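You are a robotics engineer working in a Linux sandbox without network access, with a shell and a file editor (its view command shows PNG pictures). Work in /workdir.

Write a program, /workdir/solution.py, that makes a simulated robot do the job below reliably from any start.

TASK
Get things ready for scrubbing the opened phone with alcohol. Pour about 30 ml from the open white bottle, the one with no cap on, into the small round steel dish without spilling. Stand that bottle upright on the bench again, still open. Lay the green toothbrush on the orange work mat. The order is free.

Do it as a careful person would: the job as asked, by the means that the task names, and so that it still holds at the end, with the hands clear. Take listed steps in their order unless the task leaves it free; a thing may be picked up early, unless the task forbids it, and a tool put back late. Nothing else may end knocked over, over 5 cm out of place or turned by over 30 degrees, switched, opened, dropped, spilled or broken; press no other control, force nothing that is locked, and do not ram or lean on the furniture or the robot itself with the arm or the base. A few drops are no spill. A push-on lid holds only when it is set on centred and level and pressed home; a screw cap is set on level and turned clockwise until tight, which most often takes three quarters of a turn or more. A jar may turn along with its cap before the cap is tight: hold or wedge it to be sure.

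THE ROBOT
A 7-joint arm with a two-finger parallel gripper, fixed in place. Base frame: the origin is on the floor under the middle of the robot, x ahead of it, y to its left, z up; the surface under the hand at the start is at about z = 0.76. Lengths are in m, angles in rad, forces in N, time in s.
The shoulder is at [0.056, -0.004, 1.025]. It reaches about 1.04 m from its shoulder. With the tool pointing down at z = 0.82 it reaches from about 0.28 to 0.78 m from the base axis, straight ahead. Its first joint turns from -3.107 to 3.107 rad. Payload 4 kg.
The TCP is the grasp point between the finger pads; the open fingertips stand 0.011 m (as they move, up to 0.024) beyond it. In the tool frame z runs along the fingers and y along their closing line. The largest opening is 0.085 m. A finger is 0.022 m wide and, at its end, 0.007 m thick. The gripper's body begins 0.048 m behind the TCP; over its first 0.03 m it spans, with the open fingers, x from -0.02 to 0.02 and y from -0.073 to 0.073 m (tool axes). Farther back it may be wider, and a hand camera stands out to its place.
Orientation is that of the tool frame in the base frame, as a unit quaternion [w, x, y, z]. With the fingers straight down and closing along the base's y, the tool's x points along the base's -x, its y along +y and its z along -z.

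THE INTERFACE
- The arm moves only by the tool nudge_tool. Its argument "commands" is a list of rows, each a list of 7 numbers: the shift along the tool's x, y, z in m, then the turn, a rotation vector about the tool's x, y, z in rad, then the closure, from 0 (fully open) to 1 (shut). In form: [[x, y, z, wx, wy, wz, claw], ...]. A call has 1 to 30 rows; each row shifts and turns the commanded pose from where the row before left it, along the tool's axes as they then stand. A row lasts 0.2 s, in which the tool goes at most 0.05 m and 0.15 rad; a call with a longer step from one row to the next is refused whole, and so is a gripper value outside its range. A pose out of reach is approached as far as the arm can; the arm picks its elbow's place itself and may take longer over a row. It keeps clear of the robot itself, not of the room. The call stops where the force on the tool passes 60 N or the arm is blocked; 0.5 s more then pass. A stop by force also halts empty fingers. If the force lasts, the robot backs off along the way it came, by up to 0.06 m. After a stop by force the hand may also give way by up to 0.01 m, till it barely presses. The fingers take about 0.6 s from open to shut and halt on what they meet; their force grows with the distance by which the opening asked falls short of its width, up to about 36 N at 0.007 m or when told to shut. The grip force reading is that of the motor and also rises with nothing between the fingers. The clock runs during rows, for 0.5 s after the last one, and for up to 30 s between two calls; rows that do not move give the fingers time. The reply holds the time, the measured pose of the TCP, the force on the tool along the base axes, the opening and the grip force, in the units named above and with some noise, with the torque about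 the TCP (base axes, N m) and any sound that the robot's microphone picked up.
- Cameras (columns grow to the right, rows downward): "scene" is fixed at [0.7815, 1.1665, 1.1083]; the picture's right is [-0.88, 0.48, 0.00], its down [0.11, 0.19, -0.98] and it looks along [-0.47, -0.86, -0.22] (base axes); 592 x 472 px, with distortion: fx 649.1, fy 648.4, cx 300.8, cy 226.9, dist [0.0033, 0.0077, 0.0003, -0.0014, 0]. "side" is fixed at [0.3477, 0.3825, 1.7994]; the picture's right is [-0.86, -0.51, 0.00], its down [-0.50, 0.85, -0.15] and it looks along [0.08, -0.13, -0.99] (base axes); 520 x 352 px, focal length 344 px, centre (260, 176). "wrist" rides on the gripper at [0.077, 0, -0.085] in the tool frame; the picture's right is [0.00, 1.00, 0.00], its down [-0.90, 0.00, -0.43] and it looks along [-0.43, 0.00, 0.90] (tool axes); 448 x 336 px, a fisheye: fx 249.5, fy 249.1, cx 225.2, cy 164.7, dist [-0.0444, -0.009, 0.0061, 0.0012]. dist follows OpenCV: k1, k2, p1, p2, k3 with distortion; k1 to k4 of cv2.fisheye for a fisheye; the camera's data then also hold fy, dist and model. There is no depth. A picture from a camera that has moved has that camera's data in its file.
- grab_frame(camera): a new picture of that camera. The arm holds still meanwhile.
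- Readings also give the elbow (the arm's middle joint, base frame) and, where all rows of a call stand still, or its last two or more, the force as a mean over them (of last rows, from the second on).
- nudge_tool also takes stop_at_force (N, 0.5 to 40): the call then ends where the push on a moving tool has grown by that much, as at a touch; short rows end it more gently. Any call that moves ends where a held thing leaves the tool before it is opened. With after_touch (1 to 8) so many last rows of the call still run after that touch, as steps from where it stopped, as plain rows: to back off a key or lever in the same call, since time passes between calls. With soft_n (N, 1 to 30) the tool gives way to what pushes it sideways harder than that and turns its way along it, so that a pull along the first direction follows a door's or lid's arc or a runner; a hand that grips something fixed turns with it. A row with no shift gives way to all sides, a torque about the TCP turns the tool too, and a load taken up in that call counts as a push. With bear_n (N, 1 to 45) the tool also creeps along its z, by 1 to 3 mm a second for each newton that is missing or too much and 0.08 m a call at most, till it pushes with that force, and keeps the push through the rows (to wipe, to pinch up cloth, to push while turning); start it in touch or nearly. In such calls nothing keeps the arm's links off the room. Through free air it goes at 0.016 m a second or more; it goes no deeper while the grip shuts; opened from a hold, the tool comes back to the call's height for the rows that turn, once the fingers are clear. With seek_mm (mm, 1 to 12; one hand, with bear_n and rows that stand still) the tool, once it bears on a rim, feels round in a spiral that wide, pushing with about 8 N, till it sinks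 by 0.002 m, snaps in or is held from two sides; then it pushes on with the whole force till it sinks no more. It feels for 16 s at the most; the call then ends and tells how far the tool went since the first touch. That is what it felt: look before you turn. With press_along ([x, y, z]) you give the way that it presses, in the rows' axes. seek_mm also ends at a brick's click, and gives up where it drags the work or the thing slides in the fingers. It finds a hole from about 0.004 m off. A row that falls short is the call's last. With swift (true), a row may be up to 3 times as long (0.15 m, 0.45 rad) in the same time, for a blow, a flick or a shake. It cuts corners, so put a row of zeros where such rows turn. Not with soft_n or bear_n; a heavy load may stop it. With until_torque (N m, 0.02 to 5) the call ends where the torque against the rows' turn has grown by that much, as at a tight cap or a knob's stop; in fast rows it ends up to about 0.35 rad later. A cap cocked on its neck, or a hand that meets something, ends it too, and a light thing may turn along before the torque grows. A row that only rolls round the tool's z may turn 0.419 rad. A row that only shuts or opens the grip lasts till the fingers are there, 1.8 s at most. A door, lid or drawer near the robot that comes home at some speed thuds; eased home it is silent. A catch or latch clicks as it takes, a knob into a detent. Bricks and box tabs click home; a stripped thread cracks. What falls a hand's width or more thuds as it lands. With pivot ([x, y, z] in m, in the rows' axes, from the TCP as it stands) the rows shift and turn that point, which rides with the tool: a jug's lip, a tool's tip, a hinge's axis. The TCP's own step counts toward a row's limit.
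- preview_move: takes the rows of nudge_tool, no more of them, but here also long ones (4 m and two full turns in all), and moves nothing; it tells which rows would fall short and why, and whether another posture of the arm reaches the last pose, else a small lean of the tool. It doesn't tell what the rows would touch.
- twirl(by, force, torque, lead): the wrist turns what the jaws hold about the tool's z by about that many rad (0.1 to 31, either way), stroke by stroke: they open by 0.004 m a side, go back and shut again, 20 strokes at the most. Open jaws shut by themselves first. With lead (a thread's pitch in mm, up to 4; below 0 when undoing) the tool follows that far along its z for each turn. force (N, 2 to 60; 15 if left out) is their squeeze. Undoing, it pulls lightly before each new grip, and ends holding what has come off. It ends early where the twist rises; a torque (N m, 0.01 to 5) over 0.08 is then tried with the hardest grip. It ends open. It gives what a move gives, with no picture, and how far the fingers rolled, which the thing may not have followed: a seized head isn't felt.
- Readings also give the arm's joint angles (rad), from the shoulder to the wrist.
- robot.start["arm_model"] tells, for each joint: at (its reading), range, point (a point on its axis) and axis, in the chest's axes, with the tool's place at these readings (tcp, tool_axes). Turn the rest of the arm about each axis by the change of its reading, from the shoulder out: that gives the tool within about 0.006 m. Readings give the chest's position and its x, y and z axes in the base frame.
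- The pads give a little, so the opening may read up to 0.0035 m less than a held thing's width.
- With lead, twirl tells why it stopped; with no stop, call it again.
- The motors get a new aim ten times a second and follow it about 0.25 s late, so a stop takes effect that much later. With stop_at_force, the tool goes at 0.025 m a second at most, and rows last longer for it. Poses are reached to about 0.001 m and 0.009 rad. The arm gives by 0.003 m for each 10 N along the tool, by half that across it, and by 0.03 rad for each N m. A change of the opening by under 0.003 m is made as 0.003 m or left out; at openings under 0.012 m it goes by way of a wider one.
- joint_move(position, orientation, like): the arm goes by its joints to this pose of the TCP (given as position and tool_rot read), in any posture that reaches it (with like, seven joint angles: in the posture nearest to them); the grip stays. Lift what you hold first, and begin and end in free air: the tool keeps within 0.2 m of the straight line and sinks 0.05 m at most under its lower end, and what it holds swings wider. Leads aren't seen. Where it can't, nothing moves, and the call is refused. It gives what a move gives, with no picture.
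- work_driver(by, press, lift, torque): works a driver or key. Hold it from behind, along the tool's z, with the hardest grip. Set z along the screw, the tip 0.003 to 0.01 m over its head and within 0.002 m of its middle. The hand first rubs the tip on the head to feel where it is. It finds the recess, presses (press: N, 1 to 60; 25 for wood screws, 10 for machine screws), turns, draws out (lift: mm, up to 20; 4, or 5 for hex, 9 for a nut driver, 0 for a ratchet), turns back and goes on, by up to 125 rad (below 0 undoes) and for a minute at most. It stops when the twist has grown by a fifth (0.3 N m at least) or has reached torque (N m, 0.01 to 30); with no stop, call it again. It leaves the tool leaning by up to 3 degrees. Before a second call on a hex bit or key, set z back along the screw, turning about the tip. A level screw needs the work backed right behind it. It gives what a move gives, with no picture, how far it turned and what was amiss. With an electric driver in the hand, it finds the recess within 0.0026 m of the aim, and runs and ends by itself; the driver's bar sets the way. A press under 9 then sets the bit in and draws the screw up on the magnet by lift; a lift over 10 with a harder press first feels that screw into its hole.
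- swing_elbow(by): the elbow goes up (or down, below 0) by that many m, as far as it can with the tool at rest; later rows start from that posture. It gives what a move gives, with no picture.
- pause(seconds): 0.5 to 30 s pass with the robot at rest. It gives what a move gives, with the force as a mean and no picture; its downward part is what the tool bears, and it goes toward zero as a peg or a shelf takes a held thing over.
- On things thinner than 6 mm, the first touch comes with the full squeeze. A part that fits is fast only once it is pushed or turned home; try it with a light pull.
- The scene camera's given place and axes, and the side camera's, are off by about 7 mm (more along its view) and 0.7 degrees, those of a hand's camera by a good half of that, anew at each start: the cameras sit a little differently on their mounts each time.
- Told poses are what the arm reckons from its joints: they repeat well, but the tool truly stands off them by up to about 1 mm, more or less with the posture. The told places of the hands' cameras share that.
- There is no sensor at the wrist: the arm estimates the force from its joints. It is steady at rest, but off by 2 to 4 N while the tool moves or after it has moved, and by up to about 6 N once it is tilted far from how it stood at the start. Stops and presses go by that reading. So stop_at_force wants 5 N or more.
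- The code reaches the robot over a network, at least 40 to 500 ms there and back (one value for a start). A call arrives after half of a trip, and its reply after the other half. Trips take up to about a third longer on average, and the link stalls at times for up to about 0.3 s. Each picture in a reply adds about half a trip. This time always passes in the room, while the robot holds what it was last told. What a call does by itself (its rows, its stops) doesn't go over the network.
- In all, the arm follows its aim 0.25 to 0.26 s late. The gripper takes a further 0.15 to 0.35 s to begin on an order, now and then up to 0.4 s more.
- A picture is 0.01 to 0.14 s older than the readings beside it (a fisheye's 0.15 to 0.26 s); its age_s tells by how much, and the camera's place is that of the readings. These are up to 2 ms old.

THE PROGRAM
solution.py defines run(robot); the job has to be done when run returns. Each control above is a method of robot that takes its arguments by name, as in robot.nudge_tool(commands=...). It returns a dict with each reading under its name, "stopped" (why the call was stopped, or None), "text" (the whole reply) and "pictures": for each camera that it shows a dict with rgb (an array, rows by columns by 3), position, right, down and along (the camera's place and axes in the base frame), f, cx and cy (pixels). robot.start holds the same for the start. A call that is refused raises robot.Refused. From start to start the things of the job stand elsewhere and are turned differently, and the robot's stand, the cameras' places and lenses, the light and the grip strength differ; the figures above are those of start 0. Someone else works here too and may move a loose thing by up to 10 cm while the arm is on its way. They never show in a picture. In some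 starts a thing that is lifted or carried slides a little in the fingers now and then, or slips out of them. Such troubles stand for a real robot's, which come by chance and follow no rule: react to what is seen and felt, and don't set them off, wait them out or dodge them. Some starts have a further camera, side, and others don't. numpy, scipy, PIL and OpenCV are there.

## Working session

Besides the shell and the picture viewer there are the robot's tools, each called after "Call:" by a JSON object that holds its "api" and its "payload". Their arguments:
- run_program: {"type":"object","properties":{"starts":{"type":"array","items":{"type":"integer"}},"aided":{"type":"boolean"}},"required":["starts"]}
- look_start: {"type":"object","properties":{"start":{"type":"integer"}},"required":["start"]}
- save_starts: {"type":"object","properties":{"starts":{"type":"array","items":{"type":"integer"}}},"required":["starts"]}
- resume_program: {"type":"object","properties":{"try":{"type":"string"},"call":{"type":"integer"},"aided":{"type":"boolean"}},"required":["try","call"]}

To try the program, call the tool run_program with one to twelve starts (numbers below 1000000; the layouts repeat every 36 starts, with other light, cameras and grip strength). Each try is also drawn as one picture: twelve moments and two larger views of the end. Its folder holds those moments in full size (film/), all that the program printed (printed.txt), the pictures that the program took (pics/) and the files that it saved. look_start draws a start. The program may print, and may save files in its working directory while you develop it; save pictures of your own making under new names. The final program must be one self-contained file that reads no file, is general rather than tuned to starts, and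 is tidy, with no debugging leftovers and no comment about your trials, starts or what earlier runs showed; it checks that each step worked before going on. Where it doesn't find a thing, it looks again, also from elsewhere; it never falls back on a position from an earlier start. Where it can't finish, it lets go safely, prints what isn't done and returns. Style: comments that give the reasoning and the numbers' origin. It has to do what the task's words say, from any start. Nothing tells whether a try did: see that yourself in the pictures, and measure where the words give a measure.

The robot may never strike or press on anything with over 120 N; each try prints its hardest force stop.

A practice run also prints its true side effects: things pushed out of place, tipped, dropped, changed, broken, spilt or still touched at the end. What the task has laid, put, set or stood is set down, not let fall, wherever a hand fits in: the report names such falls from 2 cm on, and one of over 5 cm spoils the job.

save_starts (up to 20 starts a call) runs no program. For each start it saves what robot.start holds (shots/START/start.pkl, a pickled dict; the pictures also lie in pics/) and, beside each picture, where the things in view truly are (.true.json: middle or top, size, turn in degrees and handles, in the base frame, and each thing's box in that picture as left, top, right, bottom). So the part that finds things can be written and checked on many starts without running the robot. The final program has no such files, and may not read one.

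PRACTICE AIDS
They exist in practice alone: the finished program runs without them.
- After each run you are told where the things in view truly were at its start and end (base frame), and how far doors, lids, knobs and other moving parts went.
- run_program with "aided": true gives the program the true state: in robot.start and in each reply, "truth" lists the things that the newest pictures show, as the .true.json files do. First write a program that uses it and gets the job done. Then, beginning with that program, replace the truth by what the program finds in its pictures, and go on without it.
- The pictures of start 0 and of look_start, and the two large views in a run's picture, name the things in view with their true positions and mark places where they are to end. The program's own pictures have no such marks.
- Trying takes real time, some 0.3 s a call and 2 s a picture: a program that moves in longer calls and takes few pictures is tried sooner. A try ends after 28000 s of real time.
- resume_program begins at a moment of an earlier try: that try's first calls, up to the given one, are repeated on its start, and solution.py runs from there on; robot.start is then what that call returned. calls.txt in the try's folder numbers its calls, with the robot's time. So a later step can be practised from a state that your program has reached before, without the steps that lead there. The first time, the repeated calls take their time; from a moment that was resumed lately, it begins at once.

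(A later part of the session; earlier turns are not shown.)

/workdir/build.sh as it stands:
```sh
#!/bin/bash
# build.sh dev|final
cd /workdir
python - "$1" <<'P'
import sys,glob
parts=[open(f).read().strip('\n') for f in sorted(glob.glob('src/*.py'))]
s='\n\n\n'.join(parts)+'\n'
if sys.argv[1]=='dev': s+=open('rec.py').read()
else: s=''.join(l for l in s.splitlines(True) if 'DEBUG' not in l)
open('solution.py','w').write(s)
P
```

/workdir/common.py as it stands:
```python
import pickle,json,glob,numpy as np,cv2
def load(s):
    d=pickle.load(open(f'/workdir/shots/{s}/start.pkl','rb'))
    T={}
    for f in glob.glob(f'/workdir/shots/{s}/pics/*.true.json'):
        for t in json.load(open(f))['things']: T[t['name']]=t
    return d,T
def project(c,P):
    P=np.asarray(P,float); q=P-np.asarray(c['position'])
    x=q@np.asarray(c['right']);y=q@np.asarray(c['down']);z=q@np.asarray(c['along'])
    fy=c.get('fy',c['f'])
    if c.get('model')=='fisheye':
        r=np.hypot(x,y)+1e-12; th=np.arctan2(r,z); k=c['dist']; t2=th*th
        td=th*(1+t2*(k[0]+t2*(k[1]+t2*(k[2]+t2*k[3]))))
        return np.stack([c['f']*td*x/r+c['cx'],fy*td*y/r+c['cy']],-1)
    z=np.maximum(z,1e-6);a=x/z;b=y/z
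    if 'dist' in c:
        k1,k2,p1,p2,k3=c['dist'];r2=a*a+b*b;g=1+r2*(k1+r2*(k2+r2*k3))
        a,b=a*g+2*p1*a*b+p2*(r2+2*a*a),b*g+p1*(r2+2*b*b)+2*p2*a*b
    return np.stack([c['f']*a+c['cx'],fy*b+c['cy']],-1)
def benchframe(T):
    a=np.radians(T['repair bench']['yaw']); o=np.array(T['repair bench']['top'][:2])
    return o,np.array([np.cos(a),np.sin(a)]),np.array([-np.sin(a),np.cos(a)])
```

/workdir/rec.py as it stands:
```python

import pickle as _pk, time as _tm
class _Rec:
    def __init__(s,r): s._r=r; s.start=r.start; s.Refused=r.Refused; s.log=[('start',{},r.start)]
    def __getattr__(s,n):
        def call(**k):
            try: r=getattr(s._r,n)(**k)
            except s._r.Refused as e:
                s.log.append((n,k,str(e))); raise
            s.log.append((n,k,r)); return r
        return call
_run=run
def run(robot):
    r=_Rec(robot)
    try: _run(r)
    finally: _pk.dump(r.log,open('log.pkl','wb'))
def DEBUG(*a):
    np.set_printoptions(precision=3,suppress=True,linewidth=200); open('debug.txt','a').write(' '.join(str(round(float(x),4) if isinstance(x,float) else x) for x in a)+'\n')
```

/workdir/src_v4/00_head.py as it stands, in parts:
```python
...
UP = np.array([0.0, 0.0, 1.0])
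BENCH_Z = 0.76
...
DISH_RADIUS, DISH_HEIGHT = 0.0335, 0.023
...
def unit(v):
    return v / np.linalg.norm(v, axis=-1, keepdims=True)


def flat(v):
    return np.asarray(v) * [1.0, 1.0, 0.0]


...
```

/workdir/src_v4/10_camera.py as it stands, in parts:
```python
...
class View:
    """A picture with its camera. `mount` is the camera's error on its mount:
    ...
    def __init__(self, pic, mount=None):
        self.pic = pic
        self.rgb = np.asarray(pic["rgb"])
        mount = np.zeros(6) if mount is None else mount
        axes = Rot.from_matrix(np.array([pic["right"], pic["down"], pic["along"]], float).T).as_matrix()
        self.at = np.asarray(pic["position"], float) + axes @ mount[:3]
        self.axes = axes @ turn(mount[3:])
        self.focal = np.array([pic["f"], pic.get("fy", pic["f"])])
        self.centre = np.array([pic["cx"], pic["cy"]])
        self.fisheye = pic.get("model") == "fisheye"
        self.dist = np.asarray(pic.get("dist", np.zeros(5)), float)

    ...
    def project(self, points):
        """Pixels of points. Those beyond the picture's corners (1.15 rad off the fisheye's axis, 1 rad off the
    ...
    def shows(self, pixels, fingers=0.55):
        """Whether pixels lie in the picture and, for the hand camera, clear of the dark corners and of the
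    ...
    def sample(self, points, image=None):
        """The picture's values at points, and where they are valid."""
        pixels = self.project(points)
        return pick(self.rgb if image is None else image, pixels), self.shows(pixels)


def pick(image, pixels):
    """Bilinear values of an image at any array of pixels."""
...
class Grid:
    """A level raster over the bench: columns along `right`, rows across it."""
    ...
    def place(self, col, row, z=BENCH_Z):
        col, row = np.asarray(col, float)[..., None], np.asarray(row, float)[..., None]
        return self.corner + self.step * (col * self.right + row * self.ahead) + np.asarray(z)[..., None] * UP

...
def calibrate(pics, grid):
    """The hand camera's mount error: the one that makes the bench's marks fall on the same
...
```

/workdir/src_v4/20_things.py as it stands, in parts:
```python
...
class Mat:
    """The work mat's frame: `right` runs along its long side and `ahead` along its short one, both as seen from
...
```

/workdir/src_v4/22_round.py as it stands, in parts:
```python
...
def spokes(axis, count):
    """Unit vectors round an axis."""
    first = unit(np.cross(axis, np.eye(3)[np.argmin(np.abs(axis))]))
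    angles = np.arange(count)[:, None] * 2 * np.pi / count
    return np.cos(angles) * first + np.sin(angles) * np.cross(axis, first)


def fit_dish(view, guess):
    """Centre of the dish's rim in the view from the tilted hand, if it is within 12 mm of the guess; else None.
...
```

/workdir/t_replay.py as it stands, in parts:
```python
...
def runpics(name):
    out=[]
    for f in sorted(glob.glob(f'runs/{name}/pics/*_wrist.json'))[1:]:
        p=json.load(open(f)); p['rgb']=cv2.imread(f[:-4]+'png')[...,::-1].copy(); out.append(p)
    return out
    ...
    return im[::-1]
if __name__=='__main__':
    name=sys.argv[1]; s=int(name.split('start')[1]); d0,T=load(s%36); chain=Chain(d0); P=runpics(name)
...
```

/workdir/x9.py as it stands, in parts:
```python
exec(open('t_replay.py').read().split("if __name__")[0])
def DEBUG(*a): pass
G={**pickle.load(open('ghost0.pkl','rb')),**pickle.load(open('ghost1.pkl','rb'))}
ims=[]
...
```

View /workdir/v/a.png

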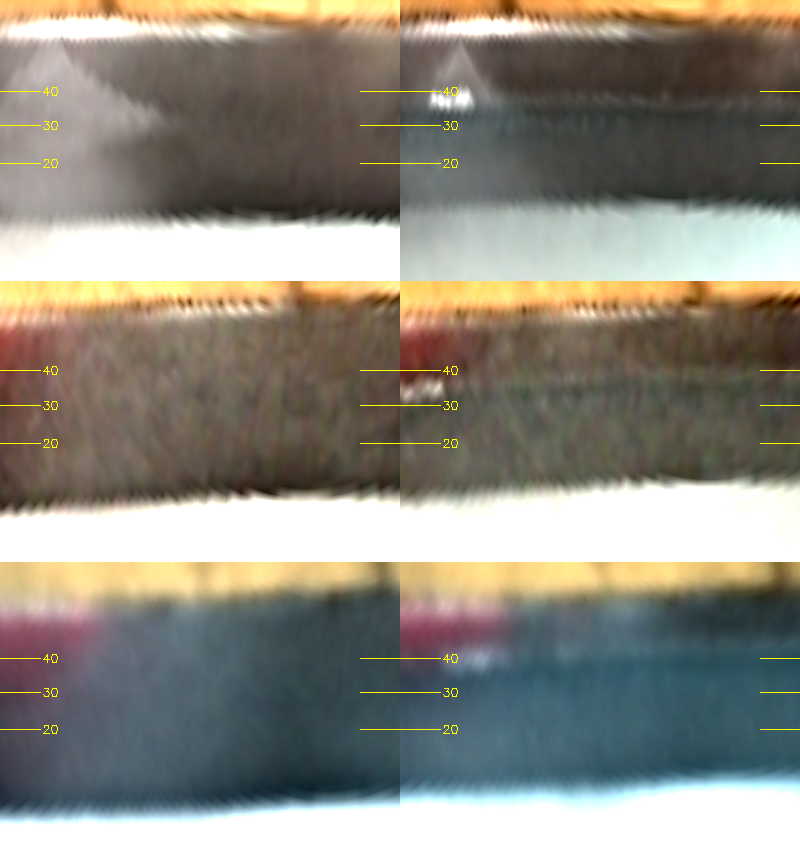

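```bash
cd /workdir && cat src/22_round.py; python - <<'E'
from common import load
d,T=load(0); print(T['steel dish']); print(T['alcohol refill bottle'])
E
```

```text
# ---------------------------------------------------------------- the bottle and the dish

def ring_mean(weights, grid, inner, outer, sector=None):
    """At each cell, the mean weight between two radii round it, all round or in one twelfth of the circle."""
    reach = int(outer / grid.step) + 1
    y, x = np.mgrid[-reach:reach + 1, -reach:reach + 1] * grid.step
    kernel = (np.hypot(x, y) >= inner) & (np.hypot(x, y) <= outer)
    if sector is not None:
        kernel &= np.floor(np.arctan2(y, x) * 6 / np.pi) % 12 == sector
    return cv2.filter2D(weights, -1, kernel / kernel.sum(), borderType=cv2.BORDER_CONSTANT)


def peak(scores, grid, z):
    _, best, _, spot = cv2.minMaxLoc(scores)
    return grid.place(*spot, z), best


def greyness(rgb):
    """1 where a pixel has no colour, falling to 0 on the way to the wood's (0.53 in the sum of the tints)
    and as fast toward any other colour."""
    red, yellow, _ = tints(rgb)
    return np.clip((0.42 - np.maximum(np.abs(red + yellow), 2 * np.abs(red - yellow))) / 0.14, 0, 1)


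def paleness(rgb):
    """Log of a pixel's weakest channel over the usual one in the picture's upper half, which is wood:
    about 0.6 for white things, 0 to 0.7 for the dish's floor, under -0.5 for black things."""
    weakest = np.log(cv2.GaussianBlur(rgb.min(2).astype(np.float32), (0, 0), 0.7) + 8)
    return weakest - np.median(weakest[:len(weakest) // 2])


def whiteness(rgb):
    return np.clip(paleness(rgb) / 0.4, 0, 1)


def find_dish(views, grid):
    """Centre of the dish's rim, or None: a grey disc of its size that ends all round, is not black
    like a phone or the jar's lid, nor white at its edge like the tray and the bottles."""
    z, edge = BENCH_Z + DISH_HEIGHT, DISH_RADIUS + 0.001
    grey = evidence(views, grid, z, greyness)
    lit = evidence(views, grid, z, lambda rgb: np.clip(paleness(rgb) / 0.3 + 1.3, 0, 1))
    white = evidence(views, grid, z, lambda rgb: np.clip(paleness(rgb) / 0.3 - 1, 0, 1))
    steps = np.sort([ring_mean(grey, grid, edge - 0.006, edge, k) - ring_mean(grey, grid, edge, edge + 0.006, k)
                     for k in range(12)], 0)
    # The two poorest sectors are forgiven, for a neighbour or a finger in the way, and the best four ignored.
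    scores = steps[2:8].mean(0) * ring_mean(grey * lit, grid, 0, 0.02)
    scores *= 1 - ring_mean(white, grid, edge - 0.008, edge)
    rough, score = peak(scores, grid, z)
    DEBUG('dish', score)
    near = np.linalg.norm(grid.points(z) - rough, axis=-1) < 0.008
    # The dish scores about 0.6; the bar is half of that.
    return peak(steps.mean(0) * near, grid, z)[0] if score > 0.3 else None


def find_bottle(views, grid):
    """Centre of the open bottle's mouth, or None: an upright white body with a dark, colourless hole
    on top. The capped bottle is blue there."""
    top = BENCH_Z + BOTTLE_HEIGHT
    body = np.min([ring_mean(evidence(views, grid, BENCH_Z + h, whiteness), grid, 0.012, 0.022)
                   for h in (0.04, 0.06, SHOULDER_HEIGHT)], 0)
    white = evidence(views, grid, top, whiteness)
    hole = evidence(views, grid, top, lambda rgb: (1 - whiteness(rgb)) * (tints(rgb)[0] > -0.3))
    scores = body * ring_mean(hole, grid, 0, 0.009) * ring_mean(white, grid, 0.011, NECK_RADIUS + 0.001)
    centre, score = peak(scores, grid, top)
    DEBUG('bottle', score)
    # Each factor is about 0.9 on the open bottle; the bar is at 0.75 each.
    return centre if score > 0.42 else None


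def spokes(axis, count):
    """Unit vectors round an axis."""
    first = unit(np.cross(axis, np.eye(3)[np.argmin(np.abs(axis))]))
    angles = np.arange(count)[:, None] * 2 * np.pi / count
    return np.cos(angles) * first + np.sin(angles) * np.cross(axis, first)


def fit_dish(view, guess):
    """Centre of the dish's rim in the view from the tilted hand, if it is within 12 mm of the guess; else None.
    Grey inside and wood outside all round would score 1; the bar is at 0.4."""
    grid = Grid(guess, (0.025, 0.025), 0.001)
    centres, out, grey = grid.points(guess[2])[:, :, None], spokes(UP, 48), greyness(view.rgb)
    inside, outside = (view.project(centres + (DISH_RADIUS + more) * out) for more in (-0.0015, 0.0025))
    # With the fingers shut on the bottle, the picture is free down to 68 % of its height at both sides.
    seen = view.shows(inside, 0.68) & view.shows(outside, 0.68)
    steps = ((pick(grey, inside) - pick(grey, outside)) * seen).sum(-1) / np.maximum(seen.sum(-1), len(out) / 2)
    centre, score = peak(cv2.GaussianBlur(steps, (0, 0), 1), grid, guess[2])
    DEBUG('dishfit', score, centre - guess)
    return centre if score > 0.4 else None


def fit_mouth(view, guess, axis, across, along, hinge=(0.0, 0.0, 0.0)):
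    """Centre of the bottle's rim in a close view, sought within `across` of the guess's axis and `along` up and
    down it, and the angle by which the bottle has turned about `hinge`; None if no rim is there.
    The rim's known size gives its distance, and its flattening in the picture the angle."""
    grey = cv2.GaussianBlur(view.rgb.astype(np.float32).mean(2), (0, 0), 0.7)
    light = np.log(grey + 8)
    out = spokes(axis, 32)
    middle = NECK_RADIUS - WALL / 2

    def score(centres, blur):
        soft = cv2.GaussianBlur(light, (0, 0), blur)
        inside, rim, outside = (view.sample(centres[:, None] + r * out, soft)[0]
                                for r in (middle - 0.002, middle, middle + 0.002))
        # The rim is brighter than the inside all round; behind it there may be something as white.
        return (np.tanh((rim - inside) / 0.15) + 0.5 * np.tanh((rim - outside) / 0.15)).mean(1)

    # The search runs along the line of sight in long steps, since distance only changes the rim's size.
    sight = (guess - view.at) / ((guess - view.at) @ axis)
    best = guess
    for span, rise, step, blur in ((across, along, 0.001, 1.2), (0.0012, 0.004, 0.0003, 0.5)):
        side = np.arange(-span, span + 1e-6, step)
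        a, b, c = (m.reshape(-1, 1) for m in np.meshgrid(side, side, np.arange(-rise, rise + 1e-6, 4 * step)))
        centres = best + a * out[0] + b * out[8] + c * (axis if step == 0.001 else sight)
        centres = centres[(view.at - centres) @ axis > 0.012]
        scores = score(centres, blur)
        best = centres[scores.argmax()]
    DEBUG('rim', scores.max())
    # A perfect rim scores 1.5.
    if scores.max() < 0.6:
        return None

    # The rim's inner and outer edges then give the centre to a fraction of a pixel, and the angle to 0.3 degrees.
    fit, offsets = np.append(best, 0), np.linspace(-0.0007, 0.0007, 29)
    for _ in range(4):
        out = spokes(turn(np.multiply(hinge, fit[3])) @ axis, 72)
        pixels, radii, weights = [], [], []
        for radius in (NECK_RADIUS - WALL, NECK_RADIUS):
            profiles = view.sample(fit[:3] + (radius + offsets)[:, None] * out[:, None], grey)[0]
            # An edge counts either way round: tilted away from the light, the rim is darker than the bench.
            slopes = np.abs(ndimage.gaussian_filter1d(profiles, 2, axis=1, order=1, mode="nearest"))
            peaks = slopes.argmax(1)
            pixels.append(view.project(fit[:3] + (radius + offsets[peaks])[:, None] * out))
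            radii.append(np.full(len(out), radius))
            weights.append(np.clip(slopes.max(1) / np.median(grey) / 0.005, 0, 1))
        rays, radii, weights = view.rays(np.concatenate(pixels)), np.concatenate(radii), np.concatenate(weights)

        def misses(trial):
            centre, normal = trial[:3], turn(np.multiply(hinge, trial[3])) @ axis
            hits = view.at + rays * (((centre - view.at) @ normal) / (rays @ normal))[:, None]
            return weights * (np.linalg.norm(hits - centre, axis=1) - radii)

        fit = least_squares(misses, fit, loss="cauchy", f_scale=0.00015, x_scale=[0.001] * 3 + [0.02]).x
    return fit[:3], fit[3]


def liquid_level(view, mouth):
    """Height of the liquid over the standing bottle's foot, or None. Seen through the neck, the far inner
    wall is dark above the liquid's edge and about half as bright again below it."""
    heights = np.arange(0.004, SHOULDER_HEIGHT, 0.00025)
    away = unit(flat(mouth - view.at))
    angles = np.linspace(-0.7, 0.7, 71)[:, None]
    arc = (BOTTLE_RADIUS - WALL) * (np.cos(angles) * away + np.sin(angles) * np.cross(UP, away))
    points = mouth + arc + (heights - BOTTLE_HEIGHT)[:, None, None] * UP
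    seen = np.ones(points.shape[:2], bool)
    for z in (mouth[2], mouth[2] - NECK_LENGTH):
        crossing = view.at + (points - view.at) * ((z - view.at[2]) / (points[..., 2:] - view.at[2]))
        # A margin of 1.2 mm keeps the white neck's blur out.
        seen &= np.linalg.norm((crossing - mouth)[..., :2], axis=-1) < NECK_RADIUS - WALL - 0.0012
    wall = np.where(seen, view.sample(points, view.rgb.astype(np.float32).mean(2))[0], np.nan)
    # The fall in brightness over 3 mm of height; the median over the arc ignores drops on the wall.
    falls = wall[:-12] - wall[12:]
    rows = np.isfinite(falls).sum(1) >= 15
    if not rows.any():
        return None
    fall = np.zeros(len(falls))
    fall[rows] = np.nanmedian(falls[rows], axis=1) / np.nanmedian(wall)
    fall = ndimage.gaussian_filter1d(fall, 3)
    DEBUG('fall', fall.max())
    # The edge, blurred, takes off 0.16 of the brightness or more; the bar is half of that.
    return heights[fall.argmax() + 6] if fall.max() > 0.08 else None


def millilitres(level):
    """What the bottle's straight part holds up to that level."""
    return 1e6 * np.pi * (BOTTLE_RADIUS - WALL) ** 2 * (level - WALL)
{'name': 'steel dish', 'centre': [0.516, 0.574, 0.771], 'size': [0.068, 0.066, 0.023], 'yaw': 35.0, 'tilt': 0, 'foot_top_z': [0.76, 0.783], 'box': [220, 370, 282, 414]}
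{'name': 'alcohol refill bottle', 'centre': [0.597, 0.478, 0.817], 'size': [0.054, 0.054, 0.115], 'yaw': 101.0, 'tilt': 0, 'foot_top_z': [0.76, 0.875], 'box': [128, 283, 178, 391]}
```

```bash
cd /workdir && cat > x10.py <<'E'
exec(open('t_replay.py').read().split("if __name__")[0])
def DEBUG(*a): pass
import re
G={**pickle.load(open('ghost0.pkl','rb')),**pickle.load(open('ghost1.pkl','rb'))}
S=spokes(UP,120)
def edge(v,img,c,r,span,sign=None):
    off=np.linspace(-span,span,61)
    pts=c+(r+off)[:,None]*S[:,None]; px=v.project(pts); ok=v.shows(px,.68).all(1)
    sl=ndimage.gaussian_filter1d(pick(img,px),2,axis=1,order=1,mode='nearest'); sl=np.abs(sl) if sign is None else sl*sign
    k=sl.argmax(1); return v.rays(px[np.arange(len(S)),k][ok])
def rad(v,rays,c): 
    h=v.at+rays*((c[2]-v.at[2])/rays[:,2])[:,None]; return np.linalg.norm(h-c,axis=1)
ims=[];R=[]
for name in sorted(G):
    if not name.startswith('033') and name[-4:] not in ('2033','2030','2032','2023','2021'): continue
    c,r,pts,b,d=G[name]; P=runpics(name); mat=Mat(c,r)
    dist=[np.linalg.norm(np.array(p['position'])-d) for p in P]; k=int(np.argmin(dist))
    if np.linalg.norm(np.array(P[k-1]['position'])-P[k+1]['position'])>.008: print(name,'no pair');continue
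    mount=calibrate([P[i] for i in (0,1,4,7)],Grid(mat.place(.18,.13,0),(.62,.56),.00125,mat.right))[0]
    v0,v1=View(P[k-1],mount),View(P[k+1],mount); d=fit_dish(v0,d)
    if d is None: continue
    rgb=cv2.GaussianBlur(v0.rgb.astype(np.float32),(0,0),.6); col=np.log(rgb[...,0]+8)-np.log(rgb[...,2]+8)
    x=np.r_[d[:2],DISH_RADIUS]
    for sp in (.003,.0015):
        rays=edge(v0,col,np.r_[x[:2],d[2]],x[2],sp,1)
        x=least_squares(lambda x:rad(v0,rays,np.r_[x[:2],d[2]])-x[2],x,loss='cauchy',f_scale=.0003,x_scale=.001).x
    y=np.r_[.762,.0255]; g=np.log(rgb.mean(2)+8)
    for sp in (.004,.002,.001):
        rays=edge(v0,g,np.r_[x[:2],y[0]],y[1],sp,-1)
        y=least_squares(lambda y:rad(v0,rays,np.r_[x[:2],y[0]])-y[1],y,loss='cauchy',f_scale=.0003,x_scale=.001).x
    z0,r0=y[0]-BENCH_Z,y[1]; Rr=lambda h:r0+(x[2]-.001-r0)*(h-z0)/(.023-z0)
    vol=lambda h:np.pi*(h-z0)*(r0**2+r0*Rr(h)+Rr(h)**2)/3*1e6
    far=unit(flat(d-v0.at)); a0=np.arctan2(far[1],far[0]); ang=a0+np.radians(np.linspace(-50,50,200)); SS=np.c_[np.cos(ang),np.sin(ang),0*ang]
    hs=np.linspace(.008,.021,131); W=np.r_[x[:2],0]+(BENCH_Z+hs)[:,None,None]*UP+Rr(hs)[:,None,None]*SS
    def tint(v): 
        a=np.log(v.sample(W,cv2.GaussianBlur(v.rgb.astype(np.float32),(0,0),.6))[0]+8); return a[...,1]-a[...,0]
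    prof=np.mean(tint(v1)-tint(v0),1); sl=-ndimage.gaussian_filter1d(prof,6,order=1,mode='nearest'); h=hs[sl.argmax()]
    ml=int(re.search(r'(\d+) ml',open(f'runs/{name}/printed.txt').read()).group(1))
    print(name,'rim r %.4f floor z %.4f r %.4f | edge h %.4f -> %.1f ml; bottle gauge %d'%(x[2],z0,r0,h,vol(h),ml)); R.append((vol(h),ml,z0,r0,h))
R=np.array(R); print(np.median(R,0),np.median(R[:,0]-R[:,1]))
E
python x10.py
```

```text
031_start2021 rim r 0.0326 floor z 0.0011 r 0.0262 | edge h 0.0149 -> 33.7 ml; bottle gauge 30
031_start2023 rim r 0.0329 floor z -0.0007 r 0.0271 | edge h 0.0134 -> 36.2 ml; bottle gauge 28
032_start2030 rim r 0.0326 floor z 0.0014 r 0.0265 | edge h 0.0139 -> 30.8 ml; bottle gauge 27
032_start2032 rim r 0.0332 floor z 0.0058 r 0.0254 | edge h 0.0180 -> 29.8 ml; bottle gauge 33
032_start2033 rim r 0.0336 floor z 0.0043 r 0.0264 | edge h 0.0194 -> 39.8 ml; bottle gauge 37
033_start3000 rim r 0.0340 floor z 0.0056 r 0.0264 | edge h 0.0168 -> 28.6 ml; bottle gauge 29
033_start3006 rim r 0.0332 floor z 0.0048 r 0.0262 | edge h 0.0171 -> 30.9 ml; bottle gauge 29
033_start3009 rim r 0.0335 floor z 0.0052 r 0.0259 | edge h 0.0176 -> 31.1 ml; bottle gauge 31
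033_start3012 rim r 0.0333 floor z 0.0045 r 0.0261 | edge h 0.0169 -> 30.8 ml; bottle gauge 28
033_start3015 rim r 0.0335 floor z 0.0059 r 0.0256 | edge h 0.0167 -> 26.2 ml; bottle gauge 31
033_start3018 rim r 0.0330 floor z 0.0017 r 0.0266 | edge h 0.0154 -> 34.6 ml; bottle gauge 30
033_start3021 rim r 0.0333 floor z 0.0039 r 0.0261 | edge h 0.0167 -> 31.9 ml; bottle gauge 29
033_start3024 rim r 0.0327 floor z 0.0014 r 0.0268 | edge h 0.0156 -> 36.2 ml; bottle gauge 29
033_start3027 rim r 0.0335 floor z 0.0059 r 0.0258 | edge h 0.0175 -> 28.7 ml; bottle gauge 32
033_start3030 rim r 0.0331 floor z 0.0048 r 0.0258 | edge h 0.0166 -> 28.8 ml; bottle gauge 28
033_start3033 rim r 0.0333 floor z 0.0025 r 0.0267 | edge h 0.0160 -> 34.5 ml; bottle gauge 30
[31.0017 29.5     0.0044  0.0262  0.0167] 2.805911309334336
```

```bash
cd /workdir && ./build.sh final && rm -rf src_v5 && cp -r src src_v5 && python -c "
import ast;s=open('solution.py').read();ast.parse(s);print(max(map(len,s.splitlines())),'DEBUG' in s)" && md5sum solution.py
```

```text
120 False
7668e5894a3ab91197bd6ce6522e4fe1  solution.py
```

Call:
{"api": "run_program", "payload": {"starts": [3997,3998,4001,4003,4006,4009,4011,4016,4022,4026,4028,4031]}}

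```text
start 3997: the program ran to its end; ended at 164 s after 117 calls; force stops 0; side effects: none; picture: runs/034_start3997/film.png
truly, at the start (base frame, m): alcohol refill bottle middle [0.554, 0.44, 0.817], turned 163.0 degrees; steel dish middle [0.487, 0.541, 0.771], turned -19.0 degrees; repair bench top [0.63, 0.501, 0.76], turned -45.0 degrees; cleaning toothbrush middle [0.409, 0.336, 0.766], turned -109.0 degrees; silicone work mat middle [0.285, 0.449, 0.761], turned -47.0 degrees; zoom knob middle [0.178, 0.455, 1.045], turned to 0.0 degrees (shut 0.0, open 270.0); microscope head middle [0.168, 0.525, 1.034], slid to -0.0003 (shut -0.02, open 0.02); focus knob middle [0.3, 0.608, 0.995], turned to -2.5 degrees (shut -180.0, open 180.0); charging board middle [0.339, 0.341, 0.763], turned -117.0 degrees; phone main board middle [0.289, 0.435, 0.763], turned -28.0 degrees; cotton scrap middle [0.358, 0.216, 0.761]; phone battery middle [0.239, 0.513, 0.766], turned -51.0 degrees; opened phone middle [0.227, 0.503, 0.765], turned -51.0 degrees; tin lid middle [0.414, 0.496, 0.77], turned -45.0 degrees; microscope boom middle [0.209, 0.668, 0.987], turned to -0.0 degrees (shut 0.0, open 40.0); syringe plunger middle [0.474, 0.263, 0.771], slid to 0.0 (shut 0.0, open 0.019)
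truly, at the end (base frame, m): alcohol refill bottle middle [0.555, 0.44, 0.817], turned 164.0 degrees; steel dish middle [0.487, 0.541, 0.771], turned -19.0 degrees; repair bench top [0.63, 0.501, 0.76], turned -45.0 degrees; cleaning toothbrush middle [0.335, 0.397, 0.767], turned -117.0 degrees; silicone work mat middle [0.285, 0.449, 0.761], turned -47.0 degrees; phone main board middle [0.289, 0.435, 0.763], turned -28.0 degrees; charging board middle [0.339, 0.341, 0.763], turned -117.0 degrees; zoom knob middle [0.178, 0.455, 1.045], turned to 0.0 degrees (shut 0.0, open 270.0); tin lid middle [0.414, 0.496, 0.77], turned -45.0 degrees; focus knob middle [0.3, 0.608, 0.995], turned to -2.5 degrees (shut -180.0, open 180.0); microscope head middle [0.168, 0.525, 1.034], slid to -0.0003 (shut -0.02, open 0.02); phone battery middle [0.239, 0.513, 0.766], turned -51.0 degrees; opened phone middle [0.227, 0.503, 0.765], turned -51.0 degrees; spout cap middle [0.435, 0.619, 0.867], turned -45.0 degrees; cotton scrap middle [0.358, 0.216, 0.761]; syringe plunger middle [0.474, 0.263, 0.771], slid to 0.0 (shut 0.0, open 0.019)
truly, parts that move: zoom knob turns from 0 (shut) to 270 (open) degrees: 0 at the start, 0 to 0 on the way, 0 at the end; microscope head slides from -20 (shut) to 20 (open) mm: -0.3 at the start, -0.3 to -0.3 on the way, -0.3 at the end; focus knob turns from -180 (shut) to 180 (open) degrees: -2.5 at the start, -2.5 to -2.5 on the way, -2.5 at the end; microscope boom turns from 0 (shut) to 40 (open) degrees: -0 at the start, -0 to -0 on the way, -0 at the end; syringe plunger slides from 0 (shut) to 19 (open) mm: 0 at the start, 0 to 0 on the way, 0 at the end; heating plate dial turns from 0 (shut) to 180 (open) degrees: 0 at the start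, 0 to 0 on the way, 0 at the end; heating plate button slides from 0 (shut) to 2 (open) mm: -0 at the start, -0 to -0 on the way, -0 at the end; bottle side slides from 0 (shut) to 5 (open) mm: -0 at the start, -0 to -0 on the way, -0 at the end
Poured 33 ml into the dish; the bottle stands on the bench again.
The toothbrush lies on the mat.

start 3998: the program ran to its end; ended at 173 s after 132 calls; force stops 0; side effects: none; picture: runs/034_start3998/film.png
truly, at the start (base frame, m): alcohol refill bottle middle [0.569, 0.301, 0.817], turned 33.0 degrees; steel dish middle [0.438, 0.438, 0.771], turned -45.0 degrees; repair bench top [0.595, 0.395, 0.76], turned -45.0 degrees; cleaning toothbrush middle [0.374, 0.23, 0.766], turned -109.0 degrees; silicone work mat middle [0.25, 0.343, 0.761], turned -47.0 degrees; small display middle [0.49, -0.065, 0.761], turned -44.0 degrees; bath start button middle [0.579, -0.211, 0.81], slid to -0.0 (shut 0.0, open 0.002); button phone board middle [0.46, 0.096, 0.768], turned -51.0 degrees; heating plate dial middle [0.7, -0.07, 0.821], turned to 0.0 degrees (shut 0.0, open 180.0); button phone housing middle [0.441, 0.105, 0.763], turned -62.0 degrees; bath lid middle [0.658, -0.241, 0.848], turned to -0.0 degrees (shut 0.0, open 100.0); syringe plunger middle [0.438, 0.157, 0.771], slid to 0.0 (shut 0.0, open 0.019); foam gasket middle [0.426, 0.142, 0.76], turned -64.0 degrees; flux syringe middle [0.504, 0.19, 0.77], turned 27.0 degrees; ultrasonic bath middle [0.645, -0.228, 0.802], turned -135.0 degrees; large data plug middle [0.411, -0.277, 0.763], turned -45.0 degrees
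truly, at the end (base frame, m): alcohol refill bottle middle [0.57, 0.3, 0.817], turned 36.0 degrees; steel dish middle [0.438, 0.438, 0.771], turned -45.0 degrees; repair bench top [0.595, 0.395, 0.76], turned -45.0 degrees; cleaning toothbrush middle [0.299, 0.288, 0.767], turned -118.0 degrees; silicone work mat middle [0.25, 0.343, 0.761], turned -47.0 degrees; charging board middle [0.303, 0.235, 0.763], turned -117.0 degrees; phone main board middle [0.253, 0.329, 0.763], turned -28.0 degrees; zoom knob middle [0.142, 0.349, 1.045], turned to 0.0 degrees (shut 0.0, open 270.0); tin lid middle [0.379, 0.39, 0.77], turned -45.0 degrees; focus knob middle [0.264, 0.502, 0.995], turned to -2.5 degrees (shut -180.0, open 180.0); solder paste tin middle [0.379, 0.39, 0.766], turned -45.0 degrees; microscope head middle [0.133, 0.419, 1.034], slid to -0.0003 (shut -0.02, open 0.02); phone battery middle [0.203, 0.407, 0.766], turned -51.0 degrees; opened phone middle [0.192, 0.397, 0.765], turned -51.0 degrees; syringe plunger middle [0.438, 0.157, 0.771], slid to 0.0 (shut 0.0, open 0.019); spout cap middle [0.4, 0.513, 0.867], turned -45.0 degrees
truly, parts that move: bath start button slides from 0 (shut) to 2 (open) mm: -0 at the start, -0 to -0 on the way, -0 at the end; heating plate dial turns from 0 (shut) to 180 (open) degrees: 0 at the start, 0 to 0 on the way, 0 at the end; bath lid turns from 0 (shut) to 100 (open) degrees: -0 at the start, -0 to -0 on the way, -0 at the end; syringe plunger slides from 0 (shut) to 19 (open) mm: 0 at the start, 0 to 0 on the way, 0 at the end; zoom knob turns from 0 (shut) to 270 (open) degrees: 0 at the start, 0 to 0 on the way, 0 at the end; microscope head slides from -20 (shut) to 20 (open) mm: -0.3 at the start, -0.3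 to -0.3 on the way, -0.3 at the end; focus knob turns from -180 (shut) to 180 (open) degrees: -2.5 at the start, -2.5 to -2.5 on the way, -2.5 at the end; heating plate button slides from 0 (shut) to 2 (open) mm: -0 at the start, -0 to -0 on the way, -0 at the end
Poured 31 ml into the dish; the bottle stands on the bench again.
The toothbrush lies on the mat.

start 4001: the program ran to its end; ended at 199 s after 155 calls; force stops 0; side effects: none; picture: runs/034_start4001/film.png
truly, at the start (base frame, m): alcohol refill bottle middle [0.668, 0.36, 0.817], turned -139.0 degrees; steel dish middle [0.519, 0.509, 0.771], turned -22.0 degrees; repair bench top [0.665, 0.466, 0.76], turned -45.0 degrees; cleaning toothbrush middle [0.444, 0.301, 0.766], turned -109.0 degrees; silicone work mat middle [0.321, 0.414, 0.761], turned -47.0 degrees; syringe plunger middle [0.509, 0.228, 0.771], slid to 0.0 (shut 0.0, open 0.019); button phone housing middle [0.512, 0.176, 0.763], turned -62.0 degrees; foam gasket middle [0.496, 0.213, 0.76], turned -64.0 degrees; button phone board middle [0.531, 0.167, 0.768], turned -51.0 degrees; cotton scrap middle [0.394, 0.181, 0.761]; flux syringe middle [0.575, 0.261, 0.77], turned 27.0 degrees; charging board middle [0.374, 0.306, 0.763], turned -117.0 degrees; plastic opening wedge middle [0.567, 0.293, 0.762], turned -57.0 degrees; small display middle [0.561, 0.006, 0.761], turned -44.0 degrees; zoom knob middle [0.213, 0.419, 1.045], turned to 0.0 degrees (shut 0.0, open 270.0); phone main board middle [0.324, 0.399, 0.763], turned -28.0 degrees
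truly, at the end (base frame, m): alcohol refill bottle middle [0.669, 0.36, 0.817], turned -146.0 degrees; steel dish middle [0.519, 0.509, 0.771], turned -22.0 degrees; repair bench top [0.665, 0.466, 0.76], turned -45.0 degrees; cleaning toothbrush middle [0.371, 0.356, 0.767], turned -117.0 degrees; silicone work mat middle [0.321, 0.414, 0.761], turned -47.0 degrees; charging board middle [0.374, 0.306, 0.763], turned -117.0 degrees; phone main board middle [0.324, 0.399, 0.763], turned -28.0 degrees; zoom knob middle [0.213, 0.419, 1.045], turned to 0.0 degrees (shut 0.0, open 270.0); tin lid middle [0.449, 0.461, 0.77], turned -45.0 degrees; focus knob middle [0.335, 0.573, 0.995], turned to -2.5 degrees (shut -180.0, open 180.0); solder paste tin middle [0.449, 0.461, 0.766], turned -45.0 degrees; microscope head middle [0.203, 0.49, 1.034], slid to -0.0003 (shut -0.02, open 0.02); phone battery middle [0.274, 0.478, 0.766], turned -51.0 degrees; opened phone middle [0.262, 0.467, 0.765], turned -51.0 degrees; cotton scrap middle [0.394, 0.181, 0.761]; syringe plunger middle [0.509, 0.228, 0.771], slid to 0.0 (shut 0.0, open 0.019)
truly, parts that move: syringe plunger slides from 0 (shut) to 19 (open) mm: 0 at the start, 0 to 0 on the way, 0 at the end; zoom knob turns from 0 (shut) to 270 (open) degrees: 0 at the start, 0 to 0 on the way, 0 at the end; microscope head slides from -20 (shut) to 20 (open) mm: -0.3 at the start, -0.3 to -0.3 on the way, -0.3 at the end; focus knob turns from -180 (shut) to 180 (open) degrees: -2.5 at the start, -2.5 to -2.5 on the way, -2.5 at the end; heating plate dial turns from 0 (shut) to 180 (open) degrees: 0 at the start, 0 to 0 on the way, 0 at the end; bottle side slides from 0 (shut) to 5 (open) mm: -0 at the start, -0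 to -0 on the way, -0 at the end
The bottle has slid in the fingers; it is set down and taken anew.
Poured 32 ml into the dish; the bottle stands on the bench again.
The toothbrush lies on the mat.

start 4003: the program ran to its end; ended at 201 s after 152 calls; force stops 0; side effects: none; picture: runs/034_start4003/film.png
truly, at the start (base frame, m): alcohol refill bottle middle [0.584, -0.359, 0.817], turned 49.0 degrees; steel dish middle [0.545, -0.474, 0.771], turned -135.0 degrees; repair bench top [0.501, -0.63, 0.76], turned -135.0 degrees; cleaning toothbrush middle [0.336, -0.409, 0.766], turned 161.0 degrees; silicone work mat middle [0.449, -0.285, 0.761], turned -137.0 degrees; zoom knob middle [0.455, -0.177, 1.045], turned to 0.0 degrees (shut 0.0, open 270.0); microscope head middle [0.525, -0.168, 1.034], slid to -0.0003 (shut -0.02, open 0.02); white usb plug middle [0.542, -0.015, 1.176], turned -135.0 degrees; short white charging lead middle [0.535, -0.007, 0.88]; cream usb plug middle [0.561, -0.049, 1.176], turned -135.0 degrees; red usb plug middle [0.594, -0.082, 1.176], turned -135.0 degrees; red charging lead middle [0.544, -0.058, 0.838]; long white charging lead middle [0.548, -0.065, 0.832]; ring light lead middle [0.611, -0.103, 0.916]; white usb plug middle [0.61, -0.097, 1.176], turned -135.0 degrees; cream charging lead middle [0.537, -0.041, 0.806]
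truly, at the end (base frame, m): alcohol refill bottle middle [0.588, -0.358, 0.817], turned 49.0 degrees; steel dish middle [0.545, -0.474, 0.771], turned -135.0 degrees; repair bench top [0.501, -0.63, 0.76], turned -135.0 degrees; cleaning toothbrush middle [0.393, -0.334, 0.767], turned 153.0 degrees; silicone work mat middle [0.449, -0.285, 0.761], turned -137.0 degrees; charging board middle [0.341, -0.338, 0.763], turned 153.0 degrees; phone main board middle [0.435, -0.289, 0.763], turned -118.0 degrees; zoom knob middle [0.455, -0.177, 1.045], turned to 0.0 degrees (shut 0.0, open 270.0); tin lid middle [0.496, -0.414, 0.77], turned -135.0 degrees; focus knob middle [0.608, -0.299, 0.995], turned to -2.5 degrees (shut -180.0, open 180.0); solder paste tin middle [0.496, -0.414, 0.766], turned -135.0 degrees; microscope head middle [0.525, -0.168, 1.034], slid to -0.0003 (shut -0.02, open 0.02); phone battery middle [0.513, -0.239, 0.766], turned -141.0 degrees; opened phone middle [0.503, -0.227, 0.765], turned -141.0 degrees; cotton scrap middle [0.216, -0.358, 0.761]; syringe plunger middle [0.263, -0.473, 0.771], slid to 0.0 (shut 0.0, open 0.019)
truly, parts that move: zoom knob turns from 0 (shut) to 270 (open) degrees: 0 at the start, 0 to 0 on the way, 0 at the end; microscope head slides from -20 (shut) to 20 (open) mm: -0.3 at the start, -0.3 to -0.3 on the way, -0.3 at the end; syringe plunger slides from 0 (shut) to 19 (open) mm: 0 at the start, 0 to 0 on the way, 0 at the end; focus knob turns from -180 (shut) to 180 (open) degrees: -2.5 at the start, -2.5 to -2.5 on the way, -2.5 at the end; heating plate dial turns from 0 (shut) to 180 (open) degrees: 0 at the start, 0 to 0 on the way, 0 at the end; heating plate button slides from 0 (shut) to 2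 (open) mm: -0 at the start, -0 to -0 on the way, -0 at the end; bottle side slides from 0 (shut) to 5 (open) mm: -0 at the start, -0 to -0 on the way, -0 at the end; microscope boom turns from 0 (shut) to 40 (open) degrees: -0 at the start, -0 to -0 on the way, -0 at the end
The bottle has slid in the fingers; it is set down and taken anew.
Poured 29 ml into the dish; the bottle stands on the bench again.
The toothbrush lies on the mat.

start 4006: the program ran to its end; ended at 153 s after 114 calls; force stops 0; side effects: none; picture: runs/034_start4006/film.png
truly, at the start (base frame, m): alcohol refill bottle middle [0.614, 0.466, 0.817], turned -91.0 degrees; steel dish middle [0.522, 0.574, 0.771], turned -130.0 degrees; repair bench top [0.63, 0.572, 0.76], turned -45.0 degrees; cleaning toothbrush middle [0.392, 0.379, 0.766], turned -100.0 degrees; silicone work mat middle [0.285, 0.52, 0.761], turned -47.0 degrees; cotton scrap middle [0.358, 0.287, 0.761]; syringe plunger middle [0.473, 0.334, 0.771], slid to 0.0 (shut 0.0, open 0.019); foam gasket middle [0.461, 0.319, 0.76], turned -64.0 degrees; button phone housing middle [0.476, 0.282, 0.763], turned -62.0 degrees; zoom knob middle [0.177, 0.525, 1.045], turned to 0.0 degrees (shut 0.0, open 270.0); charging board middle [0.338, 0.412, 0.763], turned -117.0 degrees; button phone board middle [0.495, 0.273, 0.768], turned -51.0 degrees; flux syringe middle [0.54, 0.367, 0.77], turned 27.0 degrees; plastic opening wedge middle [0.531, 0.399, 0.762], turned -57.0 degrees; phone main board middle [0.288, 0.505, 0.763], turned -28.0 degrees; small display middle [0.526, 0.112, 0.761], turned -44.0 degrees
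truly, at the end (base frame, m): alcohol refill bottle middle [0.614, 0.466, 0.817], turned -91.0 degrees; steel dish middle [0.522, 0.574, 0.771], turned -130.0 degrees; repair bench top [0.63, 0.572, 0.76], turned -45.0 degrees; cleaning toothbrush middle [0.335, 0.464, 0.767], turned -117.0 degrees; silicone work mat middle [0.285, 0.52, 0.761], turned -47.0 degrees; charging board middle [0.338, 0.412, 0.763], turned -117.0 degrees; phone main board middle [0.288, 0.505, 0.763], turned -28.0 degrees; zoom knob middle [0.177, 0.525, 1.045], turned to 0.0 degrees (shut 0.0, open 270.0); tin lid middle [0.414, 0.567, 0.77], turned -45.0 degrees; focus knob middle [0.299, 0.679, 0.995], turned to -2.5 degrees (shut -180.0, open 180.0); solder paste tin middle [0.414, 0.567, 0.766], turned -45.0 degrees; microscope head middle [0.168, 0.596, 1.034], slid to -0.0003 (shut -0.02, open 0.02); phone battery middle [0.239, 0.584, 0.766], turned -51.0 degrees; opened phone middle [0.227, 0.573, 0.765], turned -51.0 degrees; cotton scrap middle [0.358, 0.287, 0.761]; syringe plunger middle [0.473, 0.334, 0.771], slid to 0.0 (shut 0.0, open 0.019)
truly, parts that move: syringe plunger slides from 0 (shut) to 19 (open) mm: 0 at the start, 0 to 0 on the way, 0 at the end; zoom knob turns from 0 (shut) to 270 (open) degrees: 0 at the start, 0 to 0 on the way, 0 at the end; microscope head slides from -20 (shut) to 20 (open) mm: -0.3 at the start, -0.3 to -0.3 on the way, -0.3 at the end; heating plate dial turns from 0 (shut) to 180 (open) degrees: 0 at the start, 0 to 0 on the way, 0 at the end; heating plate button slides from 0 (shut) to 2 (open) mm: -0 at the start, -0 to -0 on the way, -0 at the end; focus knob turns from -180 (shut) to 180 (open) degrees: -2.5 at the start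, -2.5 to -2.5 on the way, -2.5 at the end
Poured 29 ml into the dish; the bottle stands on the bench again.
The toothbrush lies on the mat.

start 4009: the program ran to its end; ended at 162 s after 121 calls; force stops 0; side effects: none; picture: runs/034_start4009/film.png
truly, at the start (base frame, m): alcohol refill bottle middle [0.469, 0.45, 0.817], turned 75.0 degrees; steel dish middle [0.412, 0.542, 0.771], turned 180.0 degrees; repair bench top [0.559, 0.501, 0.76], turned -45.0 degrees; cleaning toothbrush middle [0.349, 0.333, 0.766], turned -101.0 degrees; silicone work mat middle [0.215, 0.449, 0.761], turned -47.0 degrees; syringe plunger middle [0.403, 0.263, 0.771], slid to 0.0 (shut 0.0, open 0.019); zoom knob middle [0.107, 0.455, 1.045], turned to 0.0 degrees (shut 0.0, open 270.0); charging board middle [0.268, 0.341, 0.763], turned -117.0 degrees; foam gasket middle [0.39, 0.248, 0.76], turned -64.0 degrees; flux syringe middle [0.469, 0.296, 0.77], turned 27.0 degrees; button phone housing middle [0.406, 0.211, 0.763], turned -62.0 degrees; plastic opening wedge middle [0.461, 0.328, 0.762], turned -57.0 degrees; button phone board middle [0.425, 0.202, 0.768], turned -51.0 degrees; phone main board middle [0.218, 0.435, 0.763], turned -28.0 degrees; tin lid middle [0.343, 0.496, 0.77], turned -45.0 degrees; focus knob middle [0.229, 0.608, 0.995], turned to -2.5 degrees (shut -180.0, open 180.0)
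truly, at the end (base frame, m): alcohol refill bottle middle [0.469, 0.451, 0.817], turned 74.0 degrees; steel dish middle [0.412, 0.542, 0.771], turned 180.0 degrees; repair bench top [0.559, 0.501, 0.76], turned -45.0 degrees; cleaning toothbrush middle [0.264, 0.392, 0.767], turned -117.0 degrees; silicone work mat middle [0.215, 0.449, 0.761], turned -47.0 degrees; charging board middle [0.268, 0.341, 0.763], turned -117.0 degrees; phone main board middle [0.218, 0.435, 0.763], turned -28.0 degrees; zoom knob middle [0.107, 0.455, 1.045], turned to 0.0 degrees (shut 0.0, open 270.0); tin lid middle [0.343, 0.496, 0.77], turned -45.0 degrees; focus knob middle [0.229, 0.608, 0.995], turned to -2.5 degrees (shut -180.0, open 180.0); solder paste tin middle [0.343, 0.496, 0.766], turned -45.0 degrees; microscope head middle [0.098, 0.525, 1.034], slid to -0.0003 (shut -0.02, open 0.02); phone battery middle [0.168, 0.513, 0.766], turned -51.0 degrees; opened phone middle [0.156, 0.503, 0.765], turned -51.0 degrees; syringe plunger middle [0.403, 0.263, 0.771], slid to 0.0 (shut 0.0, open 0.019); spout cap middle [0.364, 0.619, 0.867], turned -45.0 degrees
truly, parts that move: syringe plunger slides from 0 (shut) to 19 (open) mm: 0 at the start, 0 to 0 on the way, 0 at the end; zoom knob turns from 0 (shut) to 270 (open) degrees: 0 at the start, 0 to 0 on the way, 0 at the end; focus knob turns from -180 (shut) to 180 (open) degrees: -2.5 at the start, -2.5 to -2.5 on the way, -2.5 at the end; microscope head slides from -20 (shut) to 20 (open) mm: -0.3 at the start, -0.3 to -0.3 on the way, -0.3 at the end; heating plate dial turns from 0 (shut) to 180 (open) degrees: 0 at the start, 0 to 0 on the way, 0 at the end; heating plate button slides from 0 (shut) to 2 (open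) mm: -0 at the start, -0 to -0 on the way, -0 at the end; bottle side slides from 0 (shut) to 5 (open) mm: -0 at the start, -0 to -0 on the way, -0 at the end
Poured 29 ml into the dish; the bottle stands on the bench again.
The toothbrush lies on the mat.

start 4011: the program ran to its end; ended at 231 s after 163 calls; force stops 0; side effects: none; picture: runs/034_start4011/film.png
truly, at the start (base frame, m): alcohol refill bottle middle [0.679, 0.265, 0.817], turned 148.0 degrees; steel dish middle [0.359, 0.511, 0.771], turned -37.0 degrees; repair bench top [0.63, 0.431, 0.76], turned -45.0 degrees; cleaning toothbrush middle [0.409, 0.266, 0.766], turned -109.0 degrees; silicone work mat middle [0.285, 0.378, 0.761], turned -47.0 degrees; focus knob middle [0.299, 0.538, 0.995], turned to -2.5 degrees (shut -180.0, open 180.0); zoom knob middle [0.177, 0.384, 1.045], turned to 0.0 degrees (shut 0.0, open 270.0); tin lid middle [0.414, 0.425, 0.77], turned -45.0 degrees; syringe plunger middle [0.473, 0.192, 0.771], slid to 0.0 (shut 0.0, open 0.019); flux syringe middle [0.54, 0.226, 0.77], turned 27.0 degrees; plastic opening wedge middle [0.531, 0.258, 0.762], turned -57.0 degrees; charging board middle [0.338, 0.27, 0.763], turned -117.0 degrees; solder paste tin middle [0.414, 0.425, 0.766], turned -45.0 degrees; spout cap middle [0.435, 0.548, 0.867], turned -45.0 degrees; foam gasket middle [0.461, 0.178, 0.76], turned -64.0 degrees; microscope head middle [0.168, 0.455, 1.034], slid to -0.0003 (shut -0.02, open 0.02)
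truly, at the end (base frame, m): alcohol refill bottle middle [0.68, 0.266, 0.817], turned 148.0 degrees; steel dish middle [0.359, 0.511, 0.771], turned -37.0 degrees; repair bench top [0.63, 0.431, 0.76], turned -45.0 degrees; cleaning toothbrush middle [0.336, 0.32, 0.767], turned -117.0 degrees; silicone work mat middle [0.285, 0.378, 0.761], turned -47.0 degrees; charging board middle [0.338, 0.27, 0.763], turned -117.0 degrees; phone main board middle [0.289, 0.364, 0.763], turned -28.0 degrees; zoom knob middle [0.177, 0.384, 1.045], turned to 0.0 degrees (shut 0.0, open 270.0); tin lid middle [0.414, 0.425, 0.77], turned -45.0 degrees; focus knob middle [0.299, 0.538, 0.995], turned to -2.5 degrees (shut -180.0, open 180.0); solder paste tin middle [0.414, 0.425, 0.766], turned -45.0 degrees; microscope head middle [0.168, 0.455, 1.034], slid to -0.0003 (shut -0.02, open 0.02); phone battery middle [0.239, 0.442, 0.766], turned -51.0 degrees; opened phone middle [0.227, 0.432, 0.765], turned -51.0 degrees; cotton scrap middle [0.358, 0.146, 0.761]; syringe plunger middle [0.473, 0.192, 0.771], slid to 0.0 (shut 0.0, open 0.019)
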